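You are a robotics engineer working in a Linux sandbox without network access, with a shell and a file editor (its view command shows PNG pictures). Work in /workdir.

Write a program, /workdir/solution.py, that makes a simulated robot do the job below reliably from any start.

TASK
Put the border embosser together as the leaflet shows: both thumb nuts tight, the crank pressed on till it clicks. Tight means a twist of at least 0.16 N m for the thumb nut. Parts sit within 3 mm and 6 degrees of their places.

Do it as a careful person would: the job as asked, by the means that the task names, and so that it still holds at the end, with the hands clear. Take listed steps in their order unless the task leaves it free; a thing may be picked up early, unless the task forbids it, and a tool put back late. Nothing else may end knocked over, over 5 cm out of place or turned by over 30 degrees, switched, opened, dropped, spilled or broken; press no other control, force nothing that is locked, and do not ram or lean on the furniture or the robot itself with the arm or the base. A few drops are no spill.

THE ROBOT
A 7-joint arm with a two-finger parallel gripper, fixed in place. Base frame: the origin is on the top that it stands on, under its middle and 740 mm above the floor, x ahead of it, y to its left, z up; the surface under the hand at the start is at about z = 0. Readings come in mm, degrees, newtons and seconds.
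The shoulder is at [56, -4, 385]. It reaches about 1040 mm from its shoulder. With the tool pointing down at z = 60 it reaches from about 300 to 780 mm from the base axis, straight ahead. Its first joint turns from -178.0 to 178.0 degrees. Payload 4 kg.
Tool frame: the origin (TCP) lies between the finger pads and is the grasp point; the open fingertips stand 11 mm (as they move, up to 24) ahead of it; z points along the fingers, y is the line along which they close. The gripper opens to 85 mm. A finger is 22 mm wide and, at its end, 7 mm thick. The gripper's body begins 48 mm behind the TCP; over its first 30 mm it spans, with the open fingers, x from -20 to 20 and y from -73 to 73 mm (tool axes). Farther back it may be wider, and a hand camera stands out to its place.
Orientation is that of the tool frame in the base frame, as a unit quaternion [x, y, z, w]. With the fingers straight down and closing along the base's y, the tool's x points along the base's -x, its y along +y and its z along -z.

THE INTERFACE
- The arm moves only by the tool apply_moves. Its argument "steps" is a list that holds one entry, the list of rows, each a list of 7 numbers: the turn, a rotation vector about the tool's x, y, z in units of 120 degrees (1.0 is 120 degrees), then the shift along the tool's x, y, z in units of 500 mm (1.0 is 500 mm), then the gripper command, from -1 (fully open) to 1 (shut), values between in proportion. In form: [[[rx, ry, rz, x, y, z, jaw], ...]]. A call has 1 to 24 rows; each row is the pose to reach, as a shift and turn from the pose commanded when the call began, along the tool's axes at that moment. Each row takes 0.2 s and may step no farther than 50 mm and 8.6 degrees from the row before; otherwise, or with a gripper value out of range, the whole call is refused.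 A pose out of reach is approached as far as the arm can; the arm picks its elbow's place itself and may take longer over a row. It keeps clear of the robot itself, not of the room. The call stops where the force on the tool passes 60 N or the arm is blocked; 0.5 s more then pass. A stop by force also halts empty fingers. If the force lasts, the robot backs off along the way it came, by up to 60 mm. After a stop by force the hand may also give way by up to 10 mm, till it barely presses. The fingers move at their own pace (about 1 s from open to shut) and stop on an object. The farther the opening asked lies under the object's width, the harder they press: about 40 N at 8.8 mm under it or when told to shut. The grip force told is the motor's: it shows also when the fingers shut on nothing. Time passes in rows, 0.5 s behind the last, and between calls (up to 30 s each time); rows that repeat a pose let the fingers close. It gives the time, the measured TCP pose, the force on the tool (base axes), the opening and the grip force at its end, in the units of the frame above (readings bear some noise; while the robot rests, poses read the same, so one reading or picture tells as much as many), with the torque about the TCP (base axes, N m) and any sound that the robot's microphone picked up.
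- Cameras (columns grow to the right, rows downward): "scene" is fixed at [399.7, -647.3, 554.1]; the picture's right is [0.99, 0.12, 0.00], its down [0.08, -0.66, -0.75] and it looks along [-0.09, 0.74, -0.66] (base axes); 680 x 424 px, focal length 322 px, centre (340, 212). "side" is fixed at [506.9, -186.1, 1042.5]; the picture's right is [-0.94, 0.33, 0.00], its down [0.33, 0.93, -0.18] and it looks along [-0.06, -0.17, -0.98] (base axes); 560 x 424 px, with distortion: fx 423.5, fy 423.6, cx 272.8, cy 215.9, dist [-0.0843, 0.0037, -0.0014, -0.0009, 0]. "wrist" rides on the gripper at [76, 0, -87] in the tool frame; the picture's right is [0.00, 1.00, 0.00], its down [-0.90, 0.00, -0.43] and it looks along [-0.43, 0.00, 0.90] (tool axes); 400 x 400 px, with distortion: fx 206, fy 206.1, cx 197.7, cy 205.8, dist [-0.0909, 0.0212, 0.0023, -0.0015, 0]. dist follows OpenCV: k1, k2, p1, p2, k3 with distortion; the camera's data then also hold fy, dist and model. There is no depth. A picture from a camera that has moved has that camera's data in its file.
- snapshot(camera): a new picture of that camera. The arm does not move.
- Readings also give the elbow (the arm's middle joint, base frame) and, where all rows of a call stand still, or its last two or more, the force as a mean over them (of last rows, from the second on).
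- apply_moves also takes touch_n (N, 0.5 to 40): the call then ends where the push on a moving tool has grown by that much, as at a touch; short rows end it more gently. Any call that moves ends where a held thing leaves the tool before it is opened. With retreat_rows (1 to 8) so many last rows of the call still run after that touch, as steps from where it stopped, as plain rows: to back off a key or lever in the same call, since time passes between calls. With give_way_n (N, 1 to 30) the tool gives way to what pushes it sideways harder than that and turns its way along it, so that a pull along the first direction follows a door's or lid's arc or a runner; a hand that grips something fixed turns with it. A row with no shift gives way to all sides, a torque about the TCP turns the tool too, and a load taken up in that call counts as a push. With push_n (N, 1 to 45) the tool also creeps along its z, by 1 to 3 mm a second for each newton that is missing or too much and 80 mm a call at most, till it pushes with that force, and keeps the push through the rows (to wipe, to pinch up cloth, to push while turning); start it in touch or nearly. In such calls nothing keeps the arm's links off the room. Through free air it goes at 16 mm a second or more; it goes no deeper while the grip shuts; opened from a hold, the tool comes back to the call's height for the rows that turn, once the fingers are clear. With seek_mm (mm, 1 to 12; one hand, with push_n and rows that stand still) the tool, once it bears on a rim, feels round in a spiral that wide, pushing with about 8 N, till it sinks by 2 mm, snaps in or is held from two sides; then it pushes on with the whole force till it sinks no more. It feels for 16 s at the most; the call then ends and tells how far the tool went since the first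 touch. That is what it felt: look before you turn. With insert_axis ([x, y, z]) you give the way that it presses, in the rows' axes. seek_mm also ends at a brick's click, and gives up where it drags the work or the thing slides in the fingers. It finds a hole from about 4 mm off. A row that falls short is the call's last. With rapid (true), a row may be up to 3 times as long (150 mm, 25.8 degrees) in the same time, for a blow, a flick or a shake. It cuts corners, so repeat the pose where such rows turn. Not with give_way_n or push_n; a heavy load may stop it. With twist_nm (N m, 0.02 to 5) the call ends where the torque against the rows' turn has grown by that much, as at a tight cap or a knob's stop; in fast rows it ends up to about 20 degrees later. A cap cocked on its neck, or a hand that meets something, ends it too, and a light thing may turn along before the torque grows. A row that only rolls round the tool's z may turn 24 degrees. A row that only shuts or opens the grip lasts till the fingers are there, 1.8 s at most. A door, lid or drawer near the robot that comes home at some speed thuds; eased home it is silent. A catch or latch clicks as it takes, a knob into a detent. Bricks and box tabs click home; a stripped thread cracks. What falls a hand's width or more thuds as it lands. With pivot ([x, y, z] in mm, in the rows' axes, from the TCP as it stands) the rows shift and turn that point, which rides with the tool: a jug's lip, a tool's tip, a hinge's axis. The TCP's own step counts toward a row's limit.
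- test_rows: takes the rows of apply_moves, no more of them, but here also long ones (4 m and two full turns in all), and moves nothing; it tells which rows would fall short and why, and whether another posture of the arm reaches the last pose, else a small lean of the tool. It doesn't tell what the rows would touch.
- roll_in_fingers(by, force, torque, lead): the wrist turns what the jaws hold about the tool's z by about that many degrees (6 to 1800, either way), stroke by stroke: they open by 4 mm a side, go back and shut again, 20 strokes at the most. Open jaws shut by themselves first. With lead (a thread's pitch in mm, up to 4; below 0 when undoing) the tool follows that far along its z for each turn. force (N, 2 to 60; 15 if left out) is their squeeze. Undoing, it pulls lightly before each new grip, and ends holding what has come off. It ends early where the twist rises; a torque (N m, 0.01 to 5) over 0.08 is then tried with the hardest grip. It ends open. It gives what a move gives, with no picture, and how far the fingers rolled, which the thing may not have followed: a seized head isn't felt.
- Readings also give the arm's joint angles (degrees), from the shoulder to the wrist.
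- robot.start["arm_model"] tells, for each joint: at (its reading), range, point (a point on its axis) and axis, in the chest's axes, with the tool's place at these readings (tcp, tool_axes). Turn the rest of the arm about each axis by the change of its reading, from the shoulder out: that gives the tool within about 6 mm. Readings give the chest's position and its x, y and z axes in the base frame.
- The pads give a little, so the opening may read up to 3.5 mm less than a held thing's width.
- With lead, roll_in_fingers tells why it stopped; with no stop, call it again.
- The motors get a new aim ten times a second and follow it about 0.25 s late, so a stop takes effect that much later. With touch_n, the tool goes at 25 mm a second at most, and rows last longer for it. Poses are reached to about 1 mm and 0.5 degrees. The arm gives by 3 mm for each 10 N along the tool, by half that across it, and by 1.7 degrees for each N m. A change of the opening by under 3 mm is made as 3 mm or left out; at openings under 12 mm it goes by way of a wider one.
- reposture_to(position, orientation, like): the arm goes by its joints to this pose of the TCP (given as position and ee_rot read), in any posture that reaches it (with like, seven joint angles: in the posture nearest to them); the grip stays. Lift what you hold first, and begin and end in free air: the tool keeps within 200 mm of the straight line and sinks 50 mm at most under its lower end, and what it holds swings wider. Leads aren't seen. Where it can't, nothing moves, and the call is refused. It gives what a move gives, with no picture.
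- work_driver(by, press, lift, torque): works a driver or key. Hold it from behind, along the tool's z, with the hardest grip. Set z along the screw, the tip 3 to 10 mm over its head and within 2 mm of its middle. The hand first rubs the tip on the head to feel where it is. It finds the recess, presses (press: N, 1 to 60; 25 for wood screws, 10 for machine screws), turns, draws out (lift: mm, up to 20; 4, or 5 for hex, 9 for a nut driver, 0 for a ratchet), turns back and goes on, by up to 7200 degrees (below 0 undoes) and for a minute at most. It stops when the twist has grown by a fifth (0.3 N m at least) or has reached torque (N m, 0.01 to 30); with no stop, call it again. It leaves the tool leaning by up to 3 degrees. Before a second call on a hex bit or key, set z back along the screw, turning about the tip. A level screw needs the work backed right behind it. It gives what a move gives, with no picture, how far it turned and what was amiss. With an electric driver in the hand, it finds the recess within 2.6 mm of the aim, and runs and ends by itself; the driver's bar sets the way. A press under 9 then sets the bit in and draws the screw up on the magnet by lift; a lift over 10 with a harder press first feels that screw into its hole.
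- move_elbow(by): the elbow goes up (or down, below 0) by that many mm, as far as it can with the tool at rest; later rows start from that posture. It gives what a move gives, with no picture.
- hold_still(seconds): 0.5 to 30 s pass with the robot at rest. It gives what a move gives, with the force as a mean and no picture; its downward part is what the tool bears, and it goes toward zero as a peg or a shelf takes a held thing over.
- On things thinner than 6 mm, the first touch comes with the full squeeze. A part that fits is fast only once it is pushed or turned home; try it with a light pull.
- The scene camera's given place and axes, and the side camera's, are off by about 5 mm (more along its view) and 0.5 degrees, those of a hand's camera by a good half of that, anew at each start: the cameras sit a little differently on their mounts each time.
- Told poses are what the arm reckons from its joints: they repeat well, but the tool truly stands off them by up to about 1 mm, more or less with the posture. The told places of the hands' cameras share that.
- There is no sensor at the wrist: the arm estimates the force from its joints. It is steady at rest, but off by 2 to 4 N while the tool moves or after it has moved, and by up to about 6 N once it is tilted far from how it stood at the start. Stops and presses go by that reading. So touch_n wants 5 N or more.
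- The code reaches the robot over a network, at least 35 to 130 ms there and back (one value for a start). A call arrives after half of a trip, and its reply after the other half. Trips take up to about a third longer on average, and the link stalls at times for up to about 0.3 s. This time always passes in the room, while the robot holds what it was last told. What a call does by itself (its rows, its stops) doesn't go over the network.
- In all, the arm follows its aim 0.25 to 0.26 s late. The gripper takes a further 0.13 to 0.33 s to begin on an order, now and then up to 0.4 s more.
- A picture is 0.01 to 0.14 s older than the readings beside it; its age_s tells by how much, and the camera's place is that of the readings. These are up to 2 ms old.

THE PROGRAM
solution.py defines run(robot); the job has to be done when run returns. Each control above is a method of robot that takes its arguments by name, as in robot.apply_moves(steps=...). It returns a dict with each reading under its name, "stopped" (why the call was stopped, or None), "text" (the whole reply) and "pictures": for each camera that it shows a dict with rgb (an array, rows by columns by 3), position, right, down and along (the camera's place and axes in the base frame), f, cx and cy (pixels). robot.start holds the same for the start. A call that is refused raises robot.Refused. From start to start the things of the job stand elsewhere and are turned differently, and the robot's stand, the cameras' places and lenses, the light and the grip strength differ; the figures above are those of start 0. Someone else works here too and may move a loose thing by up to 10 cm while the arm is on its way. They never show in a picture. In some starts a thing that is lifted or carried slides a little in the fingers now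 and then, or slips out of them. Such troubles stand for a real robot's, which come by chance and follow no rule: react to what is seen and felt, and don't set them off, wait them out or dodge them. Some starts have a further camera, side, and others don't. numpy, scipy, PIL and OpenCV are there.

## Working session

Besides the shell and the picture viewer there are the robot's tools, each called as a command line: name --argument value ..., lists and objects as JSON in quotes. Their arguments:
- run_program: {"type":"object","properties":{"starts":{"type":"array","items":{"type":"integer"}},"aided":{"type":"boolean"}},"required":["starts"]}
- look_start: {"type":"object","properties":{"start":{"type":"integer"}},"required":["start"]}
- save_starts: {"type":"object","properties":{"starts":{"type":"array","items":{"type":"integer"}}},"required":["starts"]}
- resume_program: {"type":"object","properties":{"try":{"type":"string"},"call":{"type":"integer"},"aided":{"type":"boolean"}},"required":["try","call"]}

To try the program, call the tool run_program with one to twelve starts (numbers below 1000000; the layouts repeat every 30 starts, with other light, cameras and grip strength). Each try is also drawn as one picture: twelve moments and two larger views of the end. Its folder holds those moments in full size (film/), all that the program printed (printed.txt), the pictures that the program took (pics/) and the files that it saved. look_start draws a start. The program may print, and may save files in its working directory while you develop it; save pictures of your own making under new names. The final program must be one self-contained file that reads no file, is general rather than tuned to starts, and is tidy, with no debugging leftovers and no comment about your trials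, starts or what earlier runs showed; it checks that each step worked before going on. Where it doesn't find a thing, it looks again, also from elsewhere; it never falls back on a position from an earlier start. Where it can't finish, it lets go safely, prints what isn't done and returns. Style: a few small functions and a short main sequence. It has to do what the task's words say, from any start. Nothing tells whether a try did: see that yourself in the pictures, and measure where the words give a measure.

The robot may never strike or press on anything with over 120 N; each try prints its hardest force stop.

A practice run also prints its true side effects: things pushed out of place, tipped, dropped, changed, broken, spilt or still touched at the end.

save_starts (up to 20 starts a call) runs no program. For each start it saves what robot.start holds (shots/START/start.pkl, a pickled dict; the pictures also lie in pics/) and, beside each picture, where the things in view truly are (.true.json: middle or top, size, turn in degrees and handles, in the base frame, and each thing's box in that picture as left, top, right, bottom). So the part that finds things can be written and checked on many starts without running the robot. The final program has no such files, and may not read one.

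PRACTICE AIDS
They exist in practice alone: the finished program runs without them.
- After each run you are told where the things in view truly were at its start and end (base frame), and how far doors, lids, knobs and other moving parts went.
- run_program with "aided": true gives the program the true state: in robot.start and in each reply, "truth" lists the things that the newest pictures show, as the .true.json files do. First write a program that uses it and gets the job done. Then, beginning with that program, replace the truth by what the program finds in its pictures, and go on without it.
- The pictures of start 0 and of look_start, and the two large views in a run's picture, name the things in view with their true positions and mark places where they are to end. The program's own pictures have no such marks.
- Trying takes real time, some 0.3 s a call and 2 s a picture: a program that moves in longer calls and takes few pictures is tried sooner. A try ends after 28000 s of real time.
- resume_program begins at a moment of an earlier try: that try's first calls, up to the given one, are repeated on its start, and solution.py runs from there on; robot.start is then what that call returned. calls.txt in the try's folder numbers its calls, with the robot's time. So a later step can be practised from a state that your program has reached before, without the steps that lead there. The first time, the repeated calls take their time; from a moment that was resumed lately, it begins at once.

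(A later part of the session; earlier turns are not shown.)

run_program --starts '[172,173,179,163,157,158,167,168,180,160,170,175]' --aided true

```text
start 172: the program ran to its end; ended at 1459 s after 777 calls; force stops 0; side effects: none; picture: runs/032_start172/film.png
truly, at the start (base frame, mm): bronze bush middle [641.0, -232.0, 16.0], turned 46.0 degrees; bronze bush middle [324.0, 270.0, 16.0], turned -83.0 degrees; bronze bush middle [560.0, -78.0, 16.0], turned 51.0 degrees; bronze bush middle [286.0, 299.0, 16.0], turned -81.0 degrees; brass pattern roller middle [410.0, -62.0, 51.0], turned -165.0 degrees; rubber roller middle [370.0, 74.0, 42.0], turned 140.0 degrees; strip guide middle [615.0, -205.0, 34.0], turned 115.0 degrees; spacer sleeve middle [668.0, -145.0, 31.0], turned 135.0 degrees; strip guide middle [254.0, 156.0, 34.0], turned 155.0 degrees; spacer sleeve middle [315.0, 209.0, 31.0], turned 135.0 degrees; bridge plate middle [535.0, 76.0, 22.0], turned 135.0 degrees; thumb nut middle [724.0, -65.0, 15.0], turned -81.0 degrees; thumb nut middle [604.0, 132.0, 15.0], turned -140.0 degrees; hand crank middle [655.0, 71.0, 17.0], turned 145.0 degrees; border embosser leaflet middle [348.0, -245.0, 133.0], turned 143.0 degrees; embosser base middle [463.0, 4.0, 50.0], turned 135.0 degrees
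truly, at the end (base frame, mm): bronze bush middle [475.0, -7.0, 79.0], turned 61.0 degrees; bronze bush middle [474.0, -7.0, 25.0], turned -128.0 degrees; bronze bush middle [453.0, 15.0, 79.0], turned 53.0 degrees; bronze bush middle [453.0, 15.0, 25.0], turned -161.0 degrees; brass pattern roller middle [453.0, 15.0, 60.0], turned 179.0 degrees; rubber roller middle [474.0, -7.0, 51.0], turned 125.0 degrees; strip guide middle [443.0, -16.0, 42.0], turned 135.0 degrees; spacer sleeve middle [507.0, -40.0, 47.0], turned 150.0 degrees; strip guide middle [484.0, 25.0, 42.0], turned 135.0 degrees; spacer sleeve middle [419.0, 47.0, 47.0], turned 90.0 degrees; bridge plate middle [464.0, 4.0, 74.0], turned 135.0 degrees; thumb nut middle [420.0, 48.0, 85.0], turned 145.0 degrees; thumb nut middle [507.0, -40.0, 85.0], turned 75.0 degrees; hand crank middle [439.0, 28.0, 113.0], turned 136.0 degrees; embosser base middle [463.0, 4.0, 50.0], turned 135.0 degrees; border embosser board middle [499.0, 39.0, 13.0], turned 135.0 degrees

start 173: the program ran to its end; ended at 2612 s after 1872 calls; force stops 0; side effects: none; picture: runs/032_start173/film.png
truly, at the start (base frame, mm): bronze bush middle [769.0, -121.0, 16.0], turned -135.0 degrees; bronze bush middle [421.0, 269.0, 16.0], turned -60.0 degrees; bronze bush middle [671.0, 90.0, 10.0], turned 153.0 degrees; bronze bush middle [547.0, 194.0, 16.0], turned 118.0 degrees; brass pattern roller middle [520.0, -162.0, 51.0], turned 111.0 degrees; rubber roller middle [272.0, 76.0, 42.0], turned 176.0 degrees; strip guide middle [615.0, -205.0, 34.0], turned 115.0 degrees; spacer sleeve middle [668.0, -145.0, 31.0], turned 135.0 degrees; strip guide middle [254.0, 156.0, 34.0], turned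 155.0 degrees; spacer sleeve middle [315.0, 209.0, 31.0], turned 135.0 degrees; bridge plate middle [535.0, 76.0, 22.0], turned 135.0 degrees; thumb nut middle [656.0, -191.0, 15.0], turned 25.0 degrees; thumb nut middle [237.0, 219.0, 15.0], turned -134.0 degrees; hand crank middle [466.0, 257.0, 17.0], turned -141.0 degrees; border embosser board middle [498.0, 39.0, 13.0], turned 135.0 degrees; embosser base middle [463.0, 4.0, 50.0], turned 135.0 degrees
truly, at the end (base frame, mm): bronze bush middle [453.0, 14.0, 25.0], turned -157.0 degrees; bronze bush middle [475.0, -7.0, 79.0], turned -45.0 degrees; bronze bush middle [453.0, 14.0, 79.0], turned 142.0 degrees; bronze bush middle [475.0, -7.0, 25.0], turned 104.0 degrees; brass pattern roller middle [453.0, 14.0, 60.0], turned 96.0 degrees; rubber roller middle [474.0, -7.0, 51.0], turned 162.0 degrees; strip guide middle [484.0, 24.0, 42.0], turned 135.0 degrees; spacer sleeve middle [420.0, 47.0, 47.0], turned 150.0 degrees; strip guide middle [442.0, -17.0, 42.0], turned 135.0 degrees; spacer sleeve middle [507.0, -40.0, 47.0], turned 91.0 degrees; bridge plate middle [464.0, 4.0, 74.0], turned 135.0 degrees; thumb nut middle [516.0, 66.0, 15.0], turned 156.0 degrees; thumb nut middle [507.0, -40.0, 85.0], turned 47.0 degrees; hand crank middle [467.0, 258.0, 17.0], turned -145.0 degrees; embosser base middle [463.0, 4.0, 50.0], turned 135.0 degrees; border embosser board middle [499.0, 39.0, 13.0], turned 135.0 degrees
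The embosser is not finished: the thumb nut is not in its place: the thumb nut is no longer there

start 179: the simulator could not run this start; take another

start 163: the program ran to its end; ended at 1401 s after 731 calls; force stops 0; side effects: none; picture: runs/032_start163/film.png
truly, at the start (base frame, mm): bronze bush middle [431.0, 377.0, 16.0], turned 46.0 degrees; bronze bush middle [236.0, 366.0, 16.0], turned -14.0 degrees; bronze bush middle [463.0, 446.0, 11.0], turned -179.0 degrees; bronze bush middle [108.0, 317.0, 16.0], turned 127.0 degrees; brass pattern roller middle [481.0, 144.0, 51.0], turned -130.0 degrees; rubber roller middle [274.0, 161.0, 42.0], turned -33.0 degrees; strip guide middle [680.0, 190.0, 34.0], turned 160.0 degrees; spacer sleeve middle [675.0, 270.0, 31.0], turned 180.0 degrees; strip guide middle [170.0, 190.0, 34.0], turned -160.0 degrees; spacer sleeve middle [175.0, 270.0, 31.0], turned -180.0 degrees; bridge plate middle [425.0, 332.0, 22.0], turned -180.0 degrees; thumb nut middle [643.0, 404.0, 15.0], turned -10.0 degrees; thumb nut middle [300.0, 408.0, 15.0], turned -29.0 degrees; hand crank middle [185.0, 431.0, 13.0], turned -43.0 degrees; embosser base middle [425.0, 230.0, 50.0], turned -180.0 degrees; border embosser board middle [425.0, 280.0, 13.0], turned -180.0 degrees
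truly, at the end (base frame, mm): bronze bush middle [410.0, 230.0, 25.0], turned -44.0 degrees; bronze bush middle [441.0, 231.0, 25.0], turned -44.0 degrees; bronze bush middle [410.0, 231.0, 79.0], turned 144.0 degrees; bronze bush middle [441.0, 231.0, 79.0], turned 82.0 degrees; brass pattern roller middle [410.0, 231.0, 60.0], turned -130.0 degrees; rubber roller middle [441.0, 231.0, 51.0], turned -33.0 degrees; strip guide middle [425.0, 202.0, 42.0], turned 180.0 degrees; spacer sleeve middle [488.0, 231.0, 47.0], turned -180.0 degrees; strip guide middle [425.0, 259.0, 42.0], turned 0.0 degrees; spacer sleeve middle [363.0, 230.0, 47.0], turned 150.0 degrees; bridge plate middle [425.0, 231.0, 74.0], turned 180.0 degrees; thumb nut middle [363.0, 230.0, 85.0], turned -141.0 degrees; thumb nut middle [487.0, 230.0, 85.0], turned 172.0 degrees; hand crank middle [391.0, 231.0, 113.0], turned 180.0 degrees; embosser base middle [425.0, 230.0, 50.0], turned 180.0 degrees; border embosser board middle [425.0, 280.0, 13.0], turned 180.0 degrees

start 157: the program ran to its end; ended at 1271 s after 640 calls; force stops 0; side effects: none; picture: runs/032_start157/film.png
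truly, at the start (base frame, mm): bronze bush middle [669.0, 206.0, 16.0], turned -4.0 degrees; bronze bush middle [268.0, 369.0, 16.0], turned -9.0 degrees; bronze bush middle [721.0, 294.0, 16.0], turned 26.0 degrees; bronze bush middle [40.0, 376.0, 16.0], turned 160.0 degrees; brass pattern roller middle [573.0, 223.0, 51.0], turned -170.0 degrees; rubber roller middle [488.0, 221.0, 42.0], turned 13.0 degrees; strip guide middle [630.0, 240.0, 34.0], turned 160.0 degrees; spacer sleeve middle [625.0, 320.0, 31.0], turned -180.0 degrees; strip guide middle [120.0, 240.0, 34.0], turned -160.0 degrees; spacer sleeve middle [125.0, 320.0, 31.0], turned 180.0 degrees; bridge plate middle [375.0, 382.0, 22.0], turned -180.0 degrees; thumb nut middle [412.0, 479.0, 15.0], turned -158.0 degrees; thumb nut middle [57.0, 320.0, 15.0], turned 161.0 degrees; hand crank middle [162.0, 455.0, 17.0], turned -55.0 degrees; border embosser board middle [375.0, 330.0, 13.0], turned 180.0 degrees; embosser base middle [375.0, 280.0, 50.0], turned -180.0 degrees
truly, at the end (base frame, mm): bronze bush middle [391.0, 280.0, 79.0], turned 26.0 degrees; bronze bush middle [391.0, 280.0, 25.0], turned -8.0 degrees; bronze bush middle [360.0, 280.0, 25.0], turned 11.0 degrees; bronze bush middle [361.0, 281.0, 79.0], turned 100.0 degrees; brass pattern roller middle [360.0, 281.0, 60.0], turned -170.0 degrees; rubber roller middle [391.0, 281.0, 51.0], turned 28.0 degrees; strip guide middle [375.0, 309.0, 42.0], turned -179.0 degrees; spacer sleeve middle [437.0, 280.0, 47.0], turned -180.0 degrees; strip guide middle [376.0, 251.0, 42.0], turned 0.0 degrees; spacer sleeve middle [313.0, 280.0, 47.0], turned 149.0 degrees; bridge plate middle [376.0, 280.0, 74.0], turned -180.0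 degrees; thumb nut middle [313.0, 280.0, 85.0], turned 54.0 degrees; thumb nut middle [437.0, 280.0, 85.0], turned -26.0 degrees; hand crank middle [341.0, 281.0, 113.0], turned 179.0 degrees; embosser base middle [375.0, 280.0, 50.0], turned -180.0 degrees; border embosser board middle [375.0, 330.0, 13.0], turned 180.0 degrees

start 158: the program ran to its end; ended at 1454 s after 744 calls; force stops 0; side effects: none; picture: runs/032_start158/film.png
truly, at the start (base frame, mm): bronze bush middle [719.0, 320.0, 16.0], turned -16.0 degrees; bronze bush middle [523.0, 408.0, 16.0], turned 65.0 degrees; bronze bush middle [654.0, 466.0, 8.0], turned -23.0 degrees; bronze bush middle [159.0, 419.0, 16.0], turned 157.0 degrees; brass pattern roller middle [543.0, 146.0, 51.0], turned -103.0 degrees; rubber roller middle [302.0, 135.0, 42.0], turned 111.0 degrees; strip guide middle [680.0, 190.0, 34.0], turned 160.0 degrees; spacer sleeve middle [675.0, 270.0, 31.0], turned 180.0 degrees; strip guide middle [170.0, 190.0, 34.0], turned -160.0 degrees; spacer sleeve middle [175.0, 270.0, 31.0], turned 180.0 degrees; bridge plate middle [425.0, 332.0, 22.0], turned 180.0 degrees; thumb nut middle [738.0, 254.0, 15.0], turned -173.0 degrees; thumb nut middle [110.0, 306.0, 15.0], turned 72.0 degrees; hand crank middle [656.0, 371.0, 17.0], turned 67.0 degrees; embosser base middle [425.0, 230.0, 50.0], turned 180.0 degrees; border embosser board middle [425.0, 280.0, 13.0], turned 180.0 degrees
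truly, at the end (base frame, mm): bronze bush middle [410.0, 230.0, 25.0], turned -30.0 degrees; bronze bush middle [441.0, 230.0, 79.0], turned 50.0 degrees; bronze bush middle [410.0, 230.0, 79.0], turned -62.0 degrees; bronze bush middle [441.0, 230.0, 25.0], turned 112.0 degrees; brass pattern roller middle [410.0, 230.0, 60.0], turned -103.0 degrees; rubber roller middle [441.0, 231.0, 51.0], turned 110.0 degrees; strip guide middle [425.0, 201.0, 42.0], turned -180.0 degrees; spacer sleeve middle [487.0, 230.0, 47.0], turned 180.0 degrees; strip guide middle [425.0, 259.0, 42.0], turned 1.0 degrees; spacer sleeve middle [363.0, 230.0, 47.0], turned 150.0 degrees; bridge plate middle [426.0, 230.0, 74.0], turned -180.0 degrees; thumb nut middle [363.0, 230.0, 85.0], turned 59.0 degrees; thumb nut middle [487.0, 230.0, 85.0], turned -108.0 degrees; hand crank middle [391.0, 230.0, 113.0], turned -179.0 degrees; embosser base middle [425.0, 230.0, 50.0], turned -180.0 degrees; border embosser board middle [425.0, 280.0, 13.0], turned 180.0 degrees

start 167: the program ran to its end; ended at 1383 s after 732 calls; force stops 0; side effects: none; picture: runs/032_start167/film.png
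truly, at the start (base frame, mm): bronze bush middle [740.0, 422.0, 16.0], turned -130.0 degrees; bronze bush middle [358.0, 491.0, 10.0], turned -167.0 degrees; bronze bush middle [694.0, 398.0, 16.0], turned 91.0 degrees; bronze bush middle [316.0, 297.0, 16.0], turned -158.0 degrees; brass pattern roller middle [601.0, 184.0, 51.0], turned 60.0 degrees; rubber roller middle [430.0, 200.0, 42.0], turned 124.0 degrees; strip guide middle [680.0, 240.0, 34.0], turned 160.0 degrees; spacer sleeve middle [675.0, 320.0, 31.0], turned 180.0 degrees; strip guide middle [170.0, 240.0, 34.0], turned -160.0 degrees; spacer sleeve middle [175.0, 320.0, 31.0], turned 180.0 degrees; bridge plate middle [425.0, 382.0, 22.0], turned 180.0 degrees; thumb nut middle [710.0, 487.0, 11.0], turned 149.0 degrees; thumb nut middle [269.0, 314.0, 15.0], turned -160.0 degrees; hand crank middle [597.0, 437.0, 17.0], turned 176.0 degrees; border embosser board middle [425.0, 330.0, 13.0], turned 180.0 degrees; embosser base middle [425.0, 280.0, 50.0], turned 180.0 degrees
truly, at the end (base frame, mm): bronze bush middle [441.0, 281.0, 79.0], turned -129.0 degrees; bronze bush middle [410.0, 281.0, 79.0], turned 140.0 degrees; bronze bush middle [441.0, 280.0, 25.0], turned 92.0 degrees; bronze bush middle [410.0, 280.0, 25.0], turned -158.0 degrees; brass pattern roller middle [410.0, 281.0, 60.0], turned 59.0 degrees; rubber roller middle [441.0, 280.0, 51.0], turned 124.0 degrees; strip guide middle [425.0, 251.0, 42.0], turned -180.0 degrees; spacer sleeve middle [488.0, 280.0, 47.0], turned -180.0 degrees; strip guide middle [425.0, 309.0, 42.0], turned -179.0 degrees; spacer sleeve middle [363.0, 280.0, 47.0], turned 150.0 degrees; bridge plate middle [426.0, 280.0, 74.0], turned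 180.0 degrees; thumb nut middle [363.0, 280.0, 85.0], turned 23.0 degrees; thumb nut middle [487.0, 280.0, 85.0], turned 38.0 degrees; hand crank middle [391.0, 280.0, 113.0], turned -179.0 degrees; embosser base middle [425.0, 280.0, 50.0], turned 180.0 degrees; border embosser board middle [425.0, 330.0, 13.0], turned 180.0 degrees

start 168: the program ran to its end; ended at 1323 s after 670 calls; force stops 0; side effects: none; picture: runs/032_start168/film.png
truly, at the start (base frame, mm): bronze bush middle [607.0, 227.0, 16.0], turned 165.0 degrees; bronze bush middle [327.0, 408.0, 16.0], turned 104.0 degrees; bronze bush middle [730.0, 192.0, 16.0], turned -39.0 degrees; bronze bush middle [171.0, 343.0, 16.0], turned 123.0 degrees; brass pattern roller middle [647.0, -9.0, 43.0], turned 9.0 degrees; rubber roller middle [376.0, 141.0, 42.0], turned -35.0 degrees; strip guide middle [680.0, 190.0, 34.0], turned 160.0 degrees; spacer sleeve middle [675.0, 270.0, 31.0], turned -180.0 degrees; strip guide middle [170.0, 190.0, 34.0], turned -160.0 degrees; spacer sleeve middle [175.0, 270.0, 31.0], turned 180.0 degrees; bridge plate middle [425.0, 332.0, 22.0], turned 180.0 degrees; thumb nut middle [718.0, 343.0, 15.0], turned 1.0 degrees; thumb nut middle [441.0, 412.0, 15.0], turned -98.0 degrees; hand crank middle [511.0, 398.0, 17.0], turned 161.0 degrees; border embosser leaflet middle [381.0, -3.0, 133.0], turned 178.0 degrees; embosser base middle [425.0, 230.0, 50.0], turned 180.0 degrees
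truly, at the end (base frame, mm): bronze bush middle [410.0, 231.0, 79.0], turned 136.0 degrees; bronze bush middle [441.0, 230.0, 25.0], turned 75.0 degrees; bronze bush middle [441.0, 231.0, 79.0], turned -24.0 degrees; bronze bush middle [410.0, 230.0, 25.0], turned 78.0 degrees; brass pattern roller middle [410.0, 231.0, 60.0], turned 23.0 degrees; rubber roller middle [441.0, 231.0, 51.0], turned -35.0 degrees; strip guide middle [425.0, 260.0, 42.0], turned -180.0 degrees; spacer sleeve middle [487.0, 230.0, 47.0], turned -180.0 degrees; strip guide middle [425.0, 202.0, 42.0], turned 0.0 degrees; spacer sleeve middle [363.0, 230.0, 47.0], turned 150.0 degrees; bridge plate middle [426.0, 230.0, 74.0], turned -180.0 degrees; thumb nut middle [363.0, 230.0, 85.0], turned -144.0 degrees; thumb nut middle [487.0, 230.0, 85.0], turned 114.0 degrees; hand crank middle [391.0, 230.0, 113.0], turned -178.0 degrees; embosser base middle [425.0, 230.0, 50.0], turned -180.0 degrees; border embosser board middle [425.0, 280.0, 13.0], turned 180.0 degrees

start 180: the program ran to its end; ended at 1333 s after 677 calls; force stops 0; side effects: none; picture: runs/032_start180/film.png
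truly, at the start (base frame, mm): bronze bush middle [141.0, -310.0, 16.0], turned -147.0 degrees; bronze bush middle [607.0, -410.0, 16.0], turned -167.0 degrees; bronze bush middle [445.0, -409.0, 16.0], turned -147.0 degrees; bronze bush middle [639.0, -341.0, 16.0], turned -96.0 degrees; brass pattern roller middle [272.0, -204.0, 51.0], turned -15.0 degrees; rubber roller middle [623.0, -160.0, 42.0], turned 50.0 degrees; strip guide middle [220.0, -190.0, 34.0], turned -20.0 degrees; spacer sleeve middle [225.0, -270.0, 31.0], turned 0.0 degrees; strip guide middle [730.0, -190.0, 34.0], turned 20.0 degrees; spacer sleeve middle [725.0, -270.0, 31.0], turned 0.0 degrees; bridge plate middle [475.0, -332.0, 22.0], turned 0.0 degrees; thumb nut middle [360.0, -312.0, 15.0], turned 50.0 degrees; thumb nut middle [789.0, -374.0, 15.0], turned 32.0 degrees; hand crank middle [208.0, -322.0, 17.0], turned -3.0 degrees; border embosser leaflet middle [531.0, 21.0, 133.0], turned -4.0 degrees; embosser base middle [475.0, -230.0, 50.0], turned 0.0 degrees
truly, at the end (base frame, mm): bronze bush middle [459.0, -231.0, 25.0], turned -102.0 degrees; bronze bush middle [490.0, -231.0, 25.0], turned -168.0 degrees; bronze bush middle [490.0, -232.0, 79.0], turned -132.0 degrees; bronze bush middle [460.0, -231.0, 79.0], turned -96.0 degrees; brass pattern roller middle [490.0, -232.0, 60.0], turned 14.0 degrees; rubber roller middle [460.0, -231.0, 51.0], turned 33.0 degrees; strip guide middle [475.0, -202.0, 42.0], turned -1.0 degrees; spacer sleeve middle [537.0, -232.0, 47.0], turned 29.0 degrees; strip guide middle [475.0, -260.0, 42.0], turned -1.0 degrees; spacer sleeve middle [413.0, -231.0, 47.0], turned -16.0 degrees; bridge plate middle [475.0, -232.0, 74.0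], turned -1.0 degrees; thumb nut middle [413.0, -230.0, 85.0], turned -62.0 degrees; thumb nut middle [537.0, -232.0, 85.0], turned -121.0 degrees; hand crank middle [510.0, -232.0, 113.0], turned 1.0 degrees; embosser base middle [475.0, -231.0, 50.0], turned -1.0 degrees; border embosser board middle [475.0, -280.0, 13.0], turned 0.0 degrees

start 160: the program ran to its end; ended at 1414 s after 745 calls; force stops 0; side effects: none; picture: runs/032_start160/film.png
truly, at the start (base frame, mm): bronze bush middle [289.0, 306.0, 16.0], turned 169.0 degrees; bronze bush middle [363.0, 375.0, 16.0], turned -82.0 degrees; bronze bush middle [577.0, 274.0, 16.0], turned 95.0 degrees; bronze bush middle [471.0, 465.0, 8.0], turned -172.0 degrees; brass pattern roller middle [287.0, 184.0, 51.0], turned -119.0 degrees; rubber roller middle [570.0, 146.0, 42.0], turned -45.0 degrees; strip guide middle [680.0, 190.0, 34.0], turned 160.0 degrees; spacer sleeve middle [675.0, 270.0, 31.0], turned 180.0 degrees; strip guide middle [170.0, 190.0, 34.0], turned -160.0 degrees; spacer sleeve middle [175.0, 270.0, 31.0], turned 180.0 degrees; bridge plate middle [425.0, 332.0, 22.0], turned 180.0 degrees; thumb nut middle [744.0, 240.0, 15.0], turned 164.0 degrees; thumb nut middle [339.0, 426.0, 15.0], turned 90.0 degrees; hand crank middle [559.0, 434.0, 16.0], turned 33.0 degrees; border embosser board middle [425.0, 280.0, 13.0], turned 180.0 degrees
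truly, at the end (base frame, mm): bronze bush middle [410.0, 230.0, 25.0], turned 139.0 degrees; bronze bush middle [441.0, 230.0, 79.0], turned -97.0 degrees; bronze bush middle [441.0, 230.0, 25.0], turned 95.0 degrees; bronze bush middle [411.0, 231.0, 79.0], turned -116.0 degrees; brass pattern roller middle [411.0, 230.0, 60.0], turned -149.0 degrees; rubber roller middle [441.0, 230.0, 51.0], turned -30.0 degrees; strip guide middle [425.0, 202.0, 42.0], turned 180.0 degrees; spacer sleeve middle [487.0, 230.0, 47.0], turned 180.0 degrees; strip guide middle [425.0, 260.0, 42.0], turned 0.0 degrees; spacer sleeve middle [363.0, 231.0, 47.0], turned 150.0 degrees; bridge plate middle [426.0, 231.0, 74.0], turned 180.0 degrees; thumb nut middle [487.0, 230.0, 85.0], turned 51.0 degrees; thumb nut middle [363.0, 231.0, 85.0], turned -68.0 degrees; hand crank middle [391.0, 231.0, 113.0], turned 180.0 degrees; embosser base middle [425.0, 230.0, 50.0], turned 180.0 degrees; border embosser board middle [425.0, 280.0, 13.0], turned 180.0 degrees

start 170: the program ran to its end; ended at 926 s after 754 calls; force stops 0; side effects: none; picture: runs/032_start170/film.png
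truly, at the start (base frame, mm): bronze bush middle [639.0, 428.0, 16.0], turned -123.0 degrees; bronze bush middle [532.0, 329.0, 16.0], turned 76.0 degrees; bronze bush middle [465.0, 397.0, 16.0], turned 109.0 degrees; bronze bush middle [406.0, 375.0, 17.0], turned 106.0 degrees; brass pattern roller middle [686.0, 88.0, 43.0], turned 134.0 degrees; rubber roller middle [396.0, 140.0, 42.0], turned -18.0 degrees; strip guide middle [680.0, 190.0, 34.0], turned 160.0 degrees; spacer sleeve middle [675.0, 270.0, 31.0], turned 180.0 degrees; strip guide middle [170.0, 190.0, 34.0], turned -160.0 degrees; spacer sleeve middle [175.0, 270.0, 31.0], turned 180.0 degrees; bridge plate middle [425.0, 332.0, 22.0], turned 180.0 degrees; thumb nut middle [761.0, 293.0, 15.0], turned -52.0 degrees; thumb nut middle [246.0, 408.0, 15.0], turned -52.0 degrees; hand crank middle [160.0, 350.0, 17.0], turned -37.0 degrees; border embosser board middle [425.0, 280.0, 13.0], turned -180.0 degrees
truly, at the end (base frame, mm): bronze bush middle [639.0, 428.0, 16.0], turned -123.0 degrees; bronze bush middle [441.0, 230.0, 25.0], turned 76.0 degrees; bronze bush middle [465.0, 397.0, 16.0], turned 109.0 degrees; bronze bush middle [410.0, 230.0, 25.0], turned 35.0 degrees; brass pattern roller middle [410.0, 231.0, 60.0], turned 132.0 degrees; rubber roller middle [441.0, 230.0, 51.0], turned -3.0 degrees; strip guide middle [425.0, 201.0, 42.0], turned -180.0 degrees; spacer sleeve middle [675.0, 270.0, 31.0], turned -180.0 degrees; strip guide middle [170.0, 190.0, 34.0], turned -160.0 degrees; spacer sleeve middle [175.0, 270.0, 31.0], turned 180.0 degrees; bridge plate middle [425.0, 332.0, 22.0], turned -180.0 degrees; thumb nut middle [761.0, 293.0, 15.0], turned -52.0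 degrees; thumb nut middle [246.0, 408.0, 15.0], turned -52.0 degrees; hand crank middle [160.0, 350.0, 17.0], turned -37.0 degrees; embosser base middle [425.0, 230.0, 50.0], turned -180.0 degrees; border embosser board middle [425.0, 280.0, 13.0], turned -180.0 degrees
The embosser is not finished: the strip guide is not in its place: the fingers met something above the strip guide

start 175: the program ran to its end; ended at 1455 s after 774 calls; force stops 0; side effects: none; picture: runs/032_start175/film.png
truly, at the start (base frame, mm): bronze bush middle [485.0, 374.0, 16.0], turned -76.0 degrees; bronze bush middle [289.0, 341.0, 16.0], turned -168.0 degrees; bronze bush middle [757.0, 200.0, 16.0], turned 47.0 degrees; bronze bush middle [182.0, 414.0, 16.0], turned 148.0 degrees; brass pattern roller middle [434.0, 150.0, 51.0], turned -54.0 degrees; rubber roller middle [381.0, 145.0, 42.0], turned -94.0 degrees; strip guide middle [680.0, 190.0, 34.0], turned 160.0 degrees; spacer sleeve middle [675.0, 270.0, 31.0], turned -180.0 degrees; strip guide middle [170.0, 190.0, 34.0], turned -160.0 degrees; spacer sleeve middle [175.0, 270.0, 31.0], turned -180.0 degrees; bridge plate middle [425.0, 332.0, 22.0], turned -180.0 degrees; thumb nut middle [630.0, 422.0, 15.0], turned 96.0 degrees; thumb nut middle [269.0, 440.0, 9.0], turned 52.0 degrees; hand crank middle [394.0, 427.0, 13.0], turned -7.0 degrees
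truly, at the end (base frame, mm): bronze bush middle [411.0, 230.0, 79.0], turned -90.0 degrees; bronze bush middle [441.0, 230.0, 79.0], turned 162.0 degrees; bronze bush middle [410.0, 230.0, 25.0], turned 68.0 degrees; bronze bush middle [441.0, 230.0, 25.0], turned 102.0 degrees; brass pattern roller middle [411.0, 230.0, 60.0], turned -53.0 degrees; rubber roller middle [441.0, 230.0, 51.0], turned -95.0 degrees; strip guide middle [425.0, 201.0, 42.0], turned -180.0 degrees; spacer sleeve middle [487.0, 231.0, 47.0], turned -180.0 degrees; strip guide middle [425.0, 259.0, 42.0], turned 0.0 degrees; spacer sleeve middle [363.0, 230.0, 47.0], turned 165.0 degrees; bridge plate middle [426.0, 230.0, 74.0], turned 180.0 degrees; thumb nut middle [487.0, 230.0, 85.0], turned -36.0 degrees; thumb nut middle [363.0, 230.0, 85.0], turned -139.0 degrees; hand crank middle [391.0, 230.0, 113.0], turned -178.0 degrees; embosser base middle [425.0, 230.0, 50.0], turned 180.0 degrees; border embosser board middle [425.0, 280.0, 13.0], turned 180.0 degrees
```

```bash
cd /workdir; python3 lg.py runs/032_start173 | sed -n '/fill_seat 11/,$p' | cut -c1-190 | head -90
```

```text
(no output)
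```

```bash
cd /workdir && sed -n '/fill_seat 4/,$p' runs/032_start170/log.txt | cut -c1-190 | head -60; grep -n "stock:" runs/032_start170/log.txt | cut -c1-700
```

```text
#198 t272 cpu79 == fill_seat 4
  #206 review GUIDE [-255.1   41.1   26.5] t0 s0.49 [err [ 0.2 -0.3  0.5] t0] 
  plan seat cost 1.5 w20 tip [ 0.   4.  27.5] lean 0/0 gaps 7/7
  #213 picked off [0.2 0.  0.2] op 20.0 31.9
  #219 held change [-0.4 -0.  -0.6] -0.1  [err [-0.5 -0.3  0.8] t0]
  #220 lower True [ 0.6 -0.1  1.1]
  #230 sits True [0.8 0.2 0.3] s0.42 raised 0.27  [err [ 0.2  0.1 -0. ] t0] base 0.57
#230 t318 cpu85 == fill_seat 5
  #238 review GUIDE [254.8  39.5  26.5] t0 s0.52 [err [0.4 0.4 0.5] t0] 
  plan seat cost 7.1 w20 tip [ 0.   4.  43.5] lean 14/14 gaps 2.5/7
  #244 apply_moves {'touch_n': 8}  {'out of reach, approached as far as the arm can': "row 6 (row 6: the arm would meet the robot's body; short by 4.0 mm and 0.0 degrees)"} F [0.2, 0.4, -0.1
  #245 apply_moves {'touch_n': 8}  {'out of reach, approached as far as the arm can': "row 1 (row 1: the arm would meet the robot's body; short by 4.0 mm and 0.0 degrees)"} F [0.2, 0.3, -0.1
  #245 FAILED in pick: the fingers met something above the strip guide; pos [170.3 192.3  79.9] op 25.2
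  #255 sits False [ 1.   2.  -0.5] s-0.15 raised -0.22  [err [-0.1 57.8 -0. ] t0] base 0.57
  #263 review GUIDE [255.   39.   26.5] t0 s0.54 [err [ 0.2 -0.1  0.5] t0] 
  plan seat cost 7.1 w20 tip [ 0.   4.  43.5] lean 14/14 gaps 2.5/7
  #269 apply_moves {'touch_n': 8}  {'out of reach, approached as far as the arm can': "row 6 (row 6: the arm would meet the robot's body; short by 5.0 mm and 0.0 degrees)"} F [0.3, -0.8, -1.
  #270 apply_moves {'touch_n': 8}  {'out of reach, approached as far as the arm can': "row 1 (row 1: the arm would meet the robot's body; short by 5.0 mm and 0.0 degrees)"} F [0.3, -1.0, -1.
  #270 FAILED in pick: the fingers met something above the strip guide; pos [169.5 191.1  80.7] op 24.8
  #280 sits False [ 0.7  2.2 -0.4] s-0.15 raised -0.23  [err [ 0.  57.9 -0. ] t0] base 0.57
  #288 review GUIDE [254.9  39.   26.5] t0 s0.53 [err [0.4 0.1 0.5] t0] 
  plan seat cost 7.6 w20 tip [ 0.   4.  43.5] lean 14/14 gaps 2.5/7
  #294 apply_moves {'touch_n': 8}  {'out of reach, approached as far as the arm can': "row 5 (row 5: the arm would meet the robot's body; short by 5.0 mm and 0.0 degrees)"} F [-0.1, 1.2, 0.0
  #295 apply_moves {'touch_n': 8}  {'out of reach, approached as far as the arm can': "row 1 (row 1: the arm would meet the robot's body; short by 5.0 mm and 0.0 degrees)"} F [0.0, 1.2, 0.0]
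  #295 FAILED in pick: the fingers met something above the strip guide; pos [170.  191.2  80.3] op 24.8
  #305 sits False [ 1.   2.2 -0.4] s-0.15 raised -0.23  [err [-0.1 57.8 -0. ] t0] base 0.56
  #313 review GUIDE [254.8  38.6  26.5] t0 s0.54 [err [0.3 0.2 0.5] t0] 
  plan seat cost 7.8 w20 tip [ 0.   8.  43.5] lean 14/14 gaps 4.5/7
  #319 apply_moves {'touch_n': 8}  {'out of reach, approached as far as the arm can': "row 6 (row 6: the arm would meet the robot's body; short by 5.0 mm and 0.0 degrees)"} F [0.1, 0.8, 0.1]
  #320 apply_moves {'touch_n': 8}  {'out of reach, approached as far as the arm can': "row 1 (row 1: the arm would meet the robot's body; short by 6.0 mm and 0.0 degrees)"} F [0.1, 0.7, 0.0]
  #320 FAILED in pick: the fingers met something above the strip guide; pos [170.9 187.1  80.7] op 28.9
  #330 sits False [ 1.2  2.1 -0.5] s-0.14 raised -0.22  [err [ 0.1 57.7 -0. ] t0] base 0.57
#330 t437 cpu102 == stock 
  stock: SLEEVE [-249.8  -38.5   23.3] t0 s0.55; SLEEVE [250.2 -42.1  24.7] t1 s0.55; CRANK [ 265.5 -122.2   10.6] t92 s0.52; BUSH [ -40.  -166.9   10.1] t0 s0.52; BUSH [-214.3 -196.1    8.4
  #378 review GUIDE [255.1  38.3  26.5] t0 s0.53 [err [0.4 0.4 0.5] t0] 
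  plan seat cost 7.7 w20 tip [ 0.   6.  43.5] lean 14/14 gaps 2.5/7
  #384 apply_moves {'touch_n': 8}  {'out of reach, approached as far as the arm can': "row 6 (row 6: the arm would meet the robot's body; short by 3.0 mm and 0.0 degrees)"} F [1.1, 2.2, -0.5
  #385 FAILED in pick: the fingers met something above the strip guide; pos [170.4 189.9  78.5] op 25.2
  #395 sits False [ 0.9  2.2 -0.5] s-0.15 raised -0.22  [err [-0.  57.9 -0. ] t0] base 0.57
  #403 review GUIDE [255.1  38.9  26.5] t0 s0.53 [err [0.1 0.1 0.5] t0] 
  plan seat cost 7.3 w20 tip [ 0.   8.  43.5] lean 14/14 gaps 4.5/7
  #409 apply_moves {'touch_n': 8}  {'out of reach, approached as far as the arm can': "row 6 (row 6: the arm would meet the robot's body; short by 6.0 mm and 0.0 degrees)"} F [0.3, 1.6, -0.6
  #410 apply_moves {'touch_n': 8}  {'out of reach, approached as far as the arm can': "row 1 (row 1: the arm would meet the robot's body; short by 5.0 mm and 0.0 degrees)"} F [0.1, 1.3, -0.8
  #410 FAILED in pick: the fingers met something above the strip guide; pos [170.5 187.3  80.4] op 28.9
  #420 sits False [ 1.   2.1 -0.5] s-0.16 raised -0.23  [err [-0.1 57.8  0. ] t0] base 0.57
  #428 review GUIDE [254.9  38.8  26.5] t0 s0.53 [err [0.3 0.1 0.5] t0] 
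  plan seat cost 8.5 w20 tip [ 0.   8.  43.5] lean 14/14 gaps 4.5/7
  #434 apply_moves {'touch_n': 8}  {'out of reach, approached as far as the arm can': "row 5 (row 5: the arm would meet the robot's body; short by 6.0 mm and 0.0 degrees)"} F [-0.5, 1.3, -0.
  #435 apply_moves {'touch_n': 8}  {'out of reach, approached as far as the arm can': "row 1 (row 1: the arm would meet the robot's body; short by 5.0 mm and 0.0 degrees)"} F [-0.5, 1.2, -0.
  #435 FAILED in pick: the fingers met something above the strip guide; pos [171.4 187.8  81.2] op 29.2
  #445 sits False [ 0.9  1.9 -0.5] s-0.16 raised -0.23  [err [-0.1 57.9 -0. ] t0] base 0.57
  #453 review GUIDE [254.7  38.8  26.5] t0 s0.53 [err [0.4 0.2 0.5] t0] 
  plan seat cost 7.3 w20 tip [ 0.   8.  43.5] lean 14/14 gaps 4.5/7
  #459 apply_moves {'touch_n': 8}  {'out of reach, approached as far as the arm can': "row 6 (row 6: the arm would meet the robot's body; short by 6.0 mm and 0.0 degrees)"} F [1.4, 2.1, 0.1]
  #460 apply_moves {'touch_n': 8}  {'out of reach, approached as far as the arm can': "row 1 (row 1: the arm would meet the robot's body; short by 5.0 mm and 0.0 degrees)"} F [1.0, 2.1, 0.1]
  #460 FAILED in pick: the fingers met something above the strip guide; pos [170.8 187.6  80.3] op 29.2
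  #470 sits False [ 0.7  1.9 -0.6] s-0.16 raised -0.22  [err [-0.  57.9 -0. ] t0] base 0.57
  #478 review GUIDE [255.1  38.8  26.5] t0 s0.52 [err [0.2 0.2 0.5] t0] 
  plan seat cost 7.4 w20 tip [ 0.   8.  43.5] lean 14/14 gaps 4.5/7
  #484 apply_moves {'touch_n': 8}  {'out of reach, approached as far as the arm can': "row 5 (row 5: the arm would meet the robot's body; short by 6.0 mm and 0.0 degrees)"} F [-0.2, 1.2, 0.1
5:  stock: PLATE [  -0.  -101.3   14. ] t0 s1.00; BUSH [-106.8  -98.7   10.2] t0 s0.60; BUSH [  18.9 -144.2   11.2] t9 s0.58; SLEEVE [-250.   -39.3   23.3] t0 s0.55; SLEEVE [250.1 -40.8  24.7] t1 s0.55; BRASS [-260.5  143.    35. ] t0 s0.50; RUBBER [28.8 90.  34.5] t0 s0.52; CRANK [ 265.6 -120.8   10.6] t92 s0.52; BUSH [ -39.7 -166.8   10.1] t0 s0.52; GUIDE [-255.1   40.3   26.5] t0 s0.52; BUSH [-213.8 -196.8    8.4] t0 s0.50; NUT [ 179.2 -177.2    7. ] t0 s0.47; GUIDE [254.7  39.4  26.5] t0 s0.47; NUT [-336.3  -62.6    7. ] t0 s0.41; MISSING [] leaflet [-15.6 169.9  -8.3]
69:  stock: SLEEVE [-249.8  -38.5   23.3] t0 s0.55; SLEEVE [250.2 -42.1  24.7] t1 s0.55; CRANK [ 265.5 -122.2   10.6] t92 s0.52; BUSH [ -40.  -166.9   10.1] t0 s0.52; BUSH [-214.3 -196.1    8.4] t0 s0.50; NUT [ 178.9 -178.2    7. ] t0 s0.47; NUT [-336.2  -61.5    7. ] t0 s0.41; PLATE [  -0.6 -101.9   15. ] t0 s0.66; GUIDE [255.5  38.7  26.5] t0 s0.54; MISSING [] leaflet [-15.6 169.9  -8.3]
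100:  stock: SLEEVE [-249.9  -38.3   23.3] t0 s0.55; SLEEVE [250.1 -42.   24.7] t1 s0.55; CRANK [ 265.3 -122.2   10.6] t92 s0.52; BUSH [ -40.2 -166.7   10.1] t0 s0.52; BUSH [-214.4 -195.9    8.4] t0 s0.50; NUT [ 178.7 -178.2    7. ] t0 s0.47; NUT [-336.3  -61.2    7. ] t0 s0.41; PLATE [  -0.7 -101.8   15. ] t0 s0.66; GUIDE [255.5  38.9  26.5] t0 s0.52; MISSING [] leaflet [-15.6 169.9  -8.3]
132:  stock: SLEEVE [-250.2  -38.4   23.3] t0 s0.55; SLEEVE [249.8 -42.   24.7] t1 s0.55; CRANK [ 265.1 -122.2   10.6] t92 s0.52; BUSH [ -40.5 -166.8   10.1] t0 s0.52; BUSH [-214.7 -196.     8.4] t0 s0.50; NUT [ 178.4 -178.2    7. ] t0 s0.47; NUT [-336.6  -61.4    7. ] t0 s0.41; PLATE [  -1.  -101.8   15. ] t0 s0.66; GUIDE [254.9  38.9  26.5] t0 s0.52; MISSING [] leaflet [-15.6 169.9  -8.3]
```

```bash
cd /workdir && cat lg.py; ls runs/032_start173 | head -5; ls runs/032_start173 | wc -l; ls runs/032_start173/log* ; grep -n "fill_seat" runs/032_start173/log.txt; tail -5 runs/032_start173/printed.txt
```

```text
# condensed view of run logs: only what is unusual
import sys,re,numpy as np
for run in sys.argv[1:]:
    print('=====',run); seat=''; el=[0]; rolls=[]
    for l in open(run+'/log.txt'):
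        l=l.rstrip(); vec=lambda pat:np.array(re.search(pat+r' ?\[([^\]]*)\]',l)[1].split(),float)
        if '== fill_seat' in l: seat='S'+l.split()[-1]; continue
        if '== stock' in l or '== tighten' in l or '== press' in l or l.startswith('  base'): continue
        if 'ELBOW' in l:
            el.append(1)
            if len(el)>4: continue
        if 'roll_in' in l:
            rolls.append(re.search(r"rolled': ([-\d]+)",l)[1]+'s'*('torque' in l)+l.split('fingers {}')[1].split('{')[0][:60].strip()*('torque' not in l)+''.join(re.findall('heard.{12}',l))); continue
        if rolls:
            r=' '.join(rolls); rolls=[]
            if not re.fullmatch(r'720 720 720 (9\d|1[0-4]\d)s \d\d?s \d\d?s',r): print('  ROLL',r)
        if re.match(r'  #6 BASE True',l) or "{'heard': 'snap'}" in l and "'push_n': 35" in l: continue
        if 'reposture_to' in l: continue
        l=re.sub(r'stopped in row \d+: |; the commanded[^{]*|the tool went since the first touch|apply_moves| F \[.*','',l)
        err=np.abs(vec('err')).max() if '[err' in l else 0
        if 'stock:' in l: l='  stock: '+' '.join(x for x in l.split('MISSING')[0][9:].split(';') if not re.search(r' t0 s(0\.[3-9]|1)|CRANK.* t9. s0.[4-9]',x))+' MISSING'+l.split('MISSING')[1].split('leaflet')[0]
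        elif ' review ' in l:
            T=re.search(r'\] t(\d+)\]',l); t=re.search(r'\] t(\d+) s(\S+)',l)
            if 'REJ' not in l and err<1.6 and (not T or abs(int(T[1])-int(t[1]))<6) and float(t[2])>0.26: continue
        elif 'plan seat' in l and 'gaps 7/7' in l or 'plan seat' in l and float(l.split()[3])<5: continue
        elif 'picked off' in l and np.abs(vec('off')).max()<1.6: continue
        elif 'held change' in l and err<1.6 and np.abs(vec('change')).max()<2: continue
        elif 'lower True' in l and np.abs(vec('True')).max()<2.5: continue
        elif 'sits True' in l and err<1.6 and float(re.search(r' s(\S+)',l.split(']',1)[1])[1])>0.25: continue
        l=re.sub(r' +',' ',l).replace('[ ','[')
        print(seat,l[:int(230)]); seat=''
calls.txt
film
film.png
log.txt
pics
434
runs/032_start173/log.txt
15:#126 t168 cpu95 == fill_seat 0
23:#159 t209 cpu99 == fill_seat 1
32:#202 t262 cpu103 == fill_seat 2
40:#234 t302 cpu107 == fill_seat 3
48:#266 t341 cpu112 == fill_seat 4
57:#298 t386 cpu117 == fill_seat 5
66:#330 t428 cpu123 == fill_seat 6
75:#362 t471 cpu127 == fill_seat 7
84:#395 t514 cpu131 == fill_seat 8
93:#427 t558 cpu139 == fill_seat 9
121:#583 t747 cpu178 == fill_seat 10
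133:#648 t826 cpu185 == fill_seat 11
150:#700 t1104 cpu190 == fill_seat 12
283:  #1868 FAILED in fill_seat: the thumb nut is not in its place: the thumb nut is no longer there; pos [449.6   6.  203.9] op 85.1
The embosser is not finished: the thumb nut is not in its place: the thumb nut is no longer there
```

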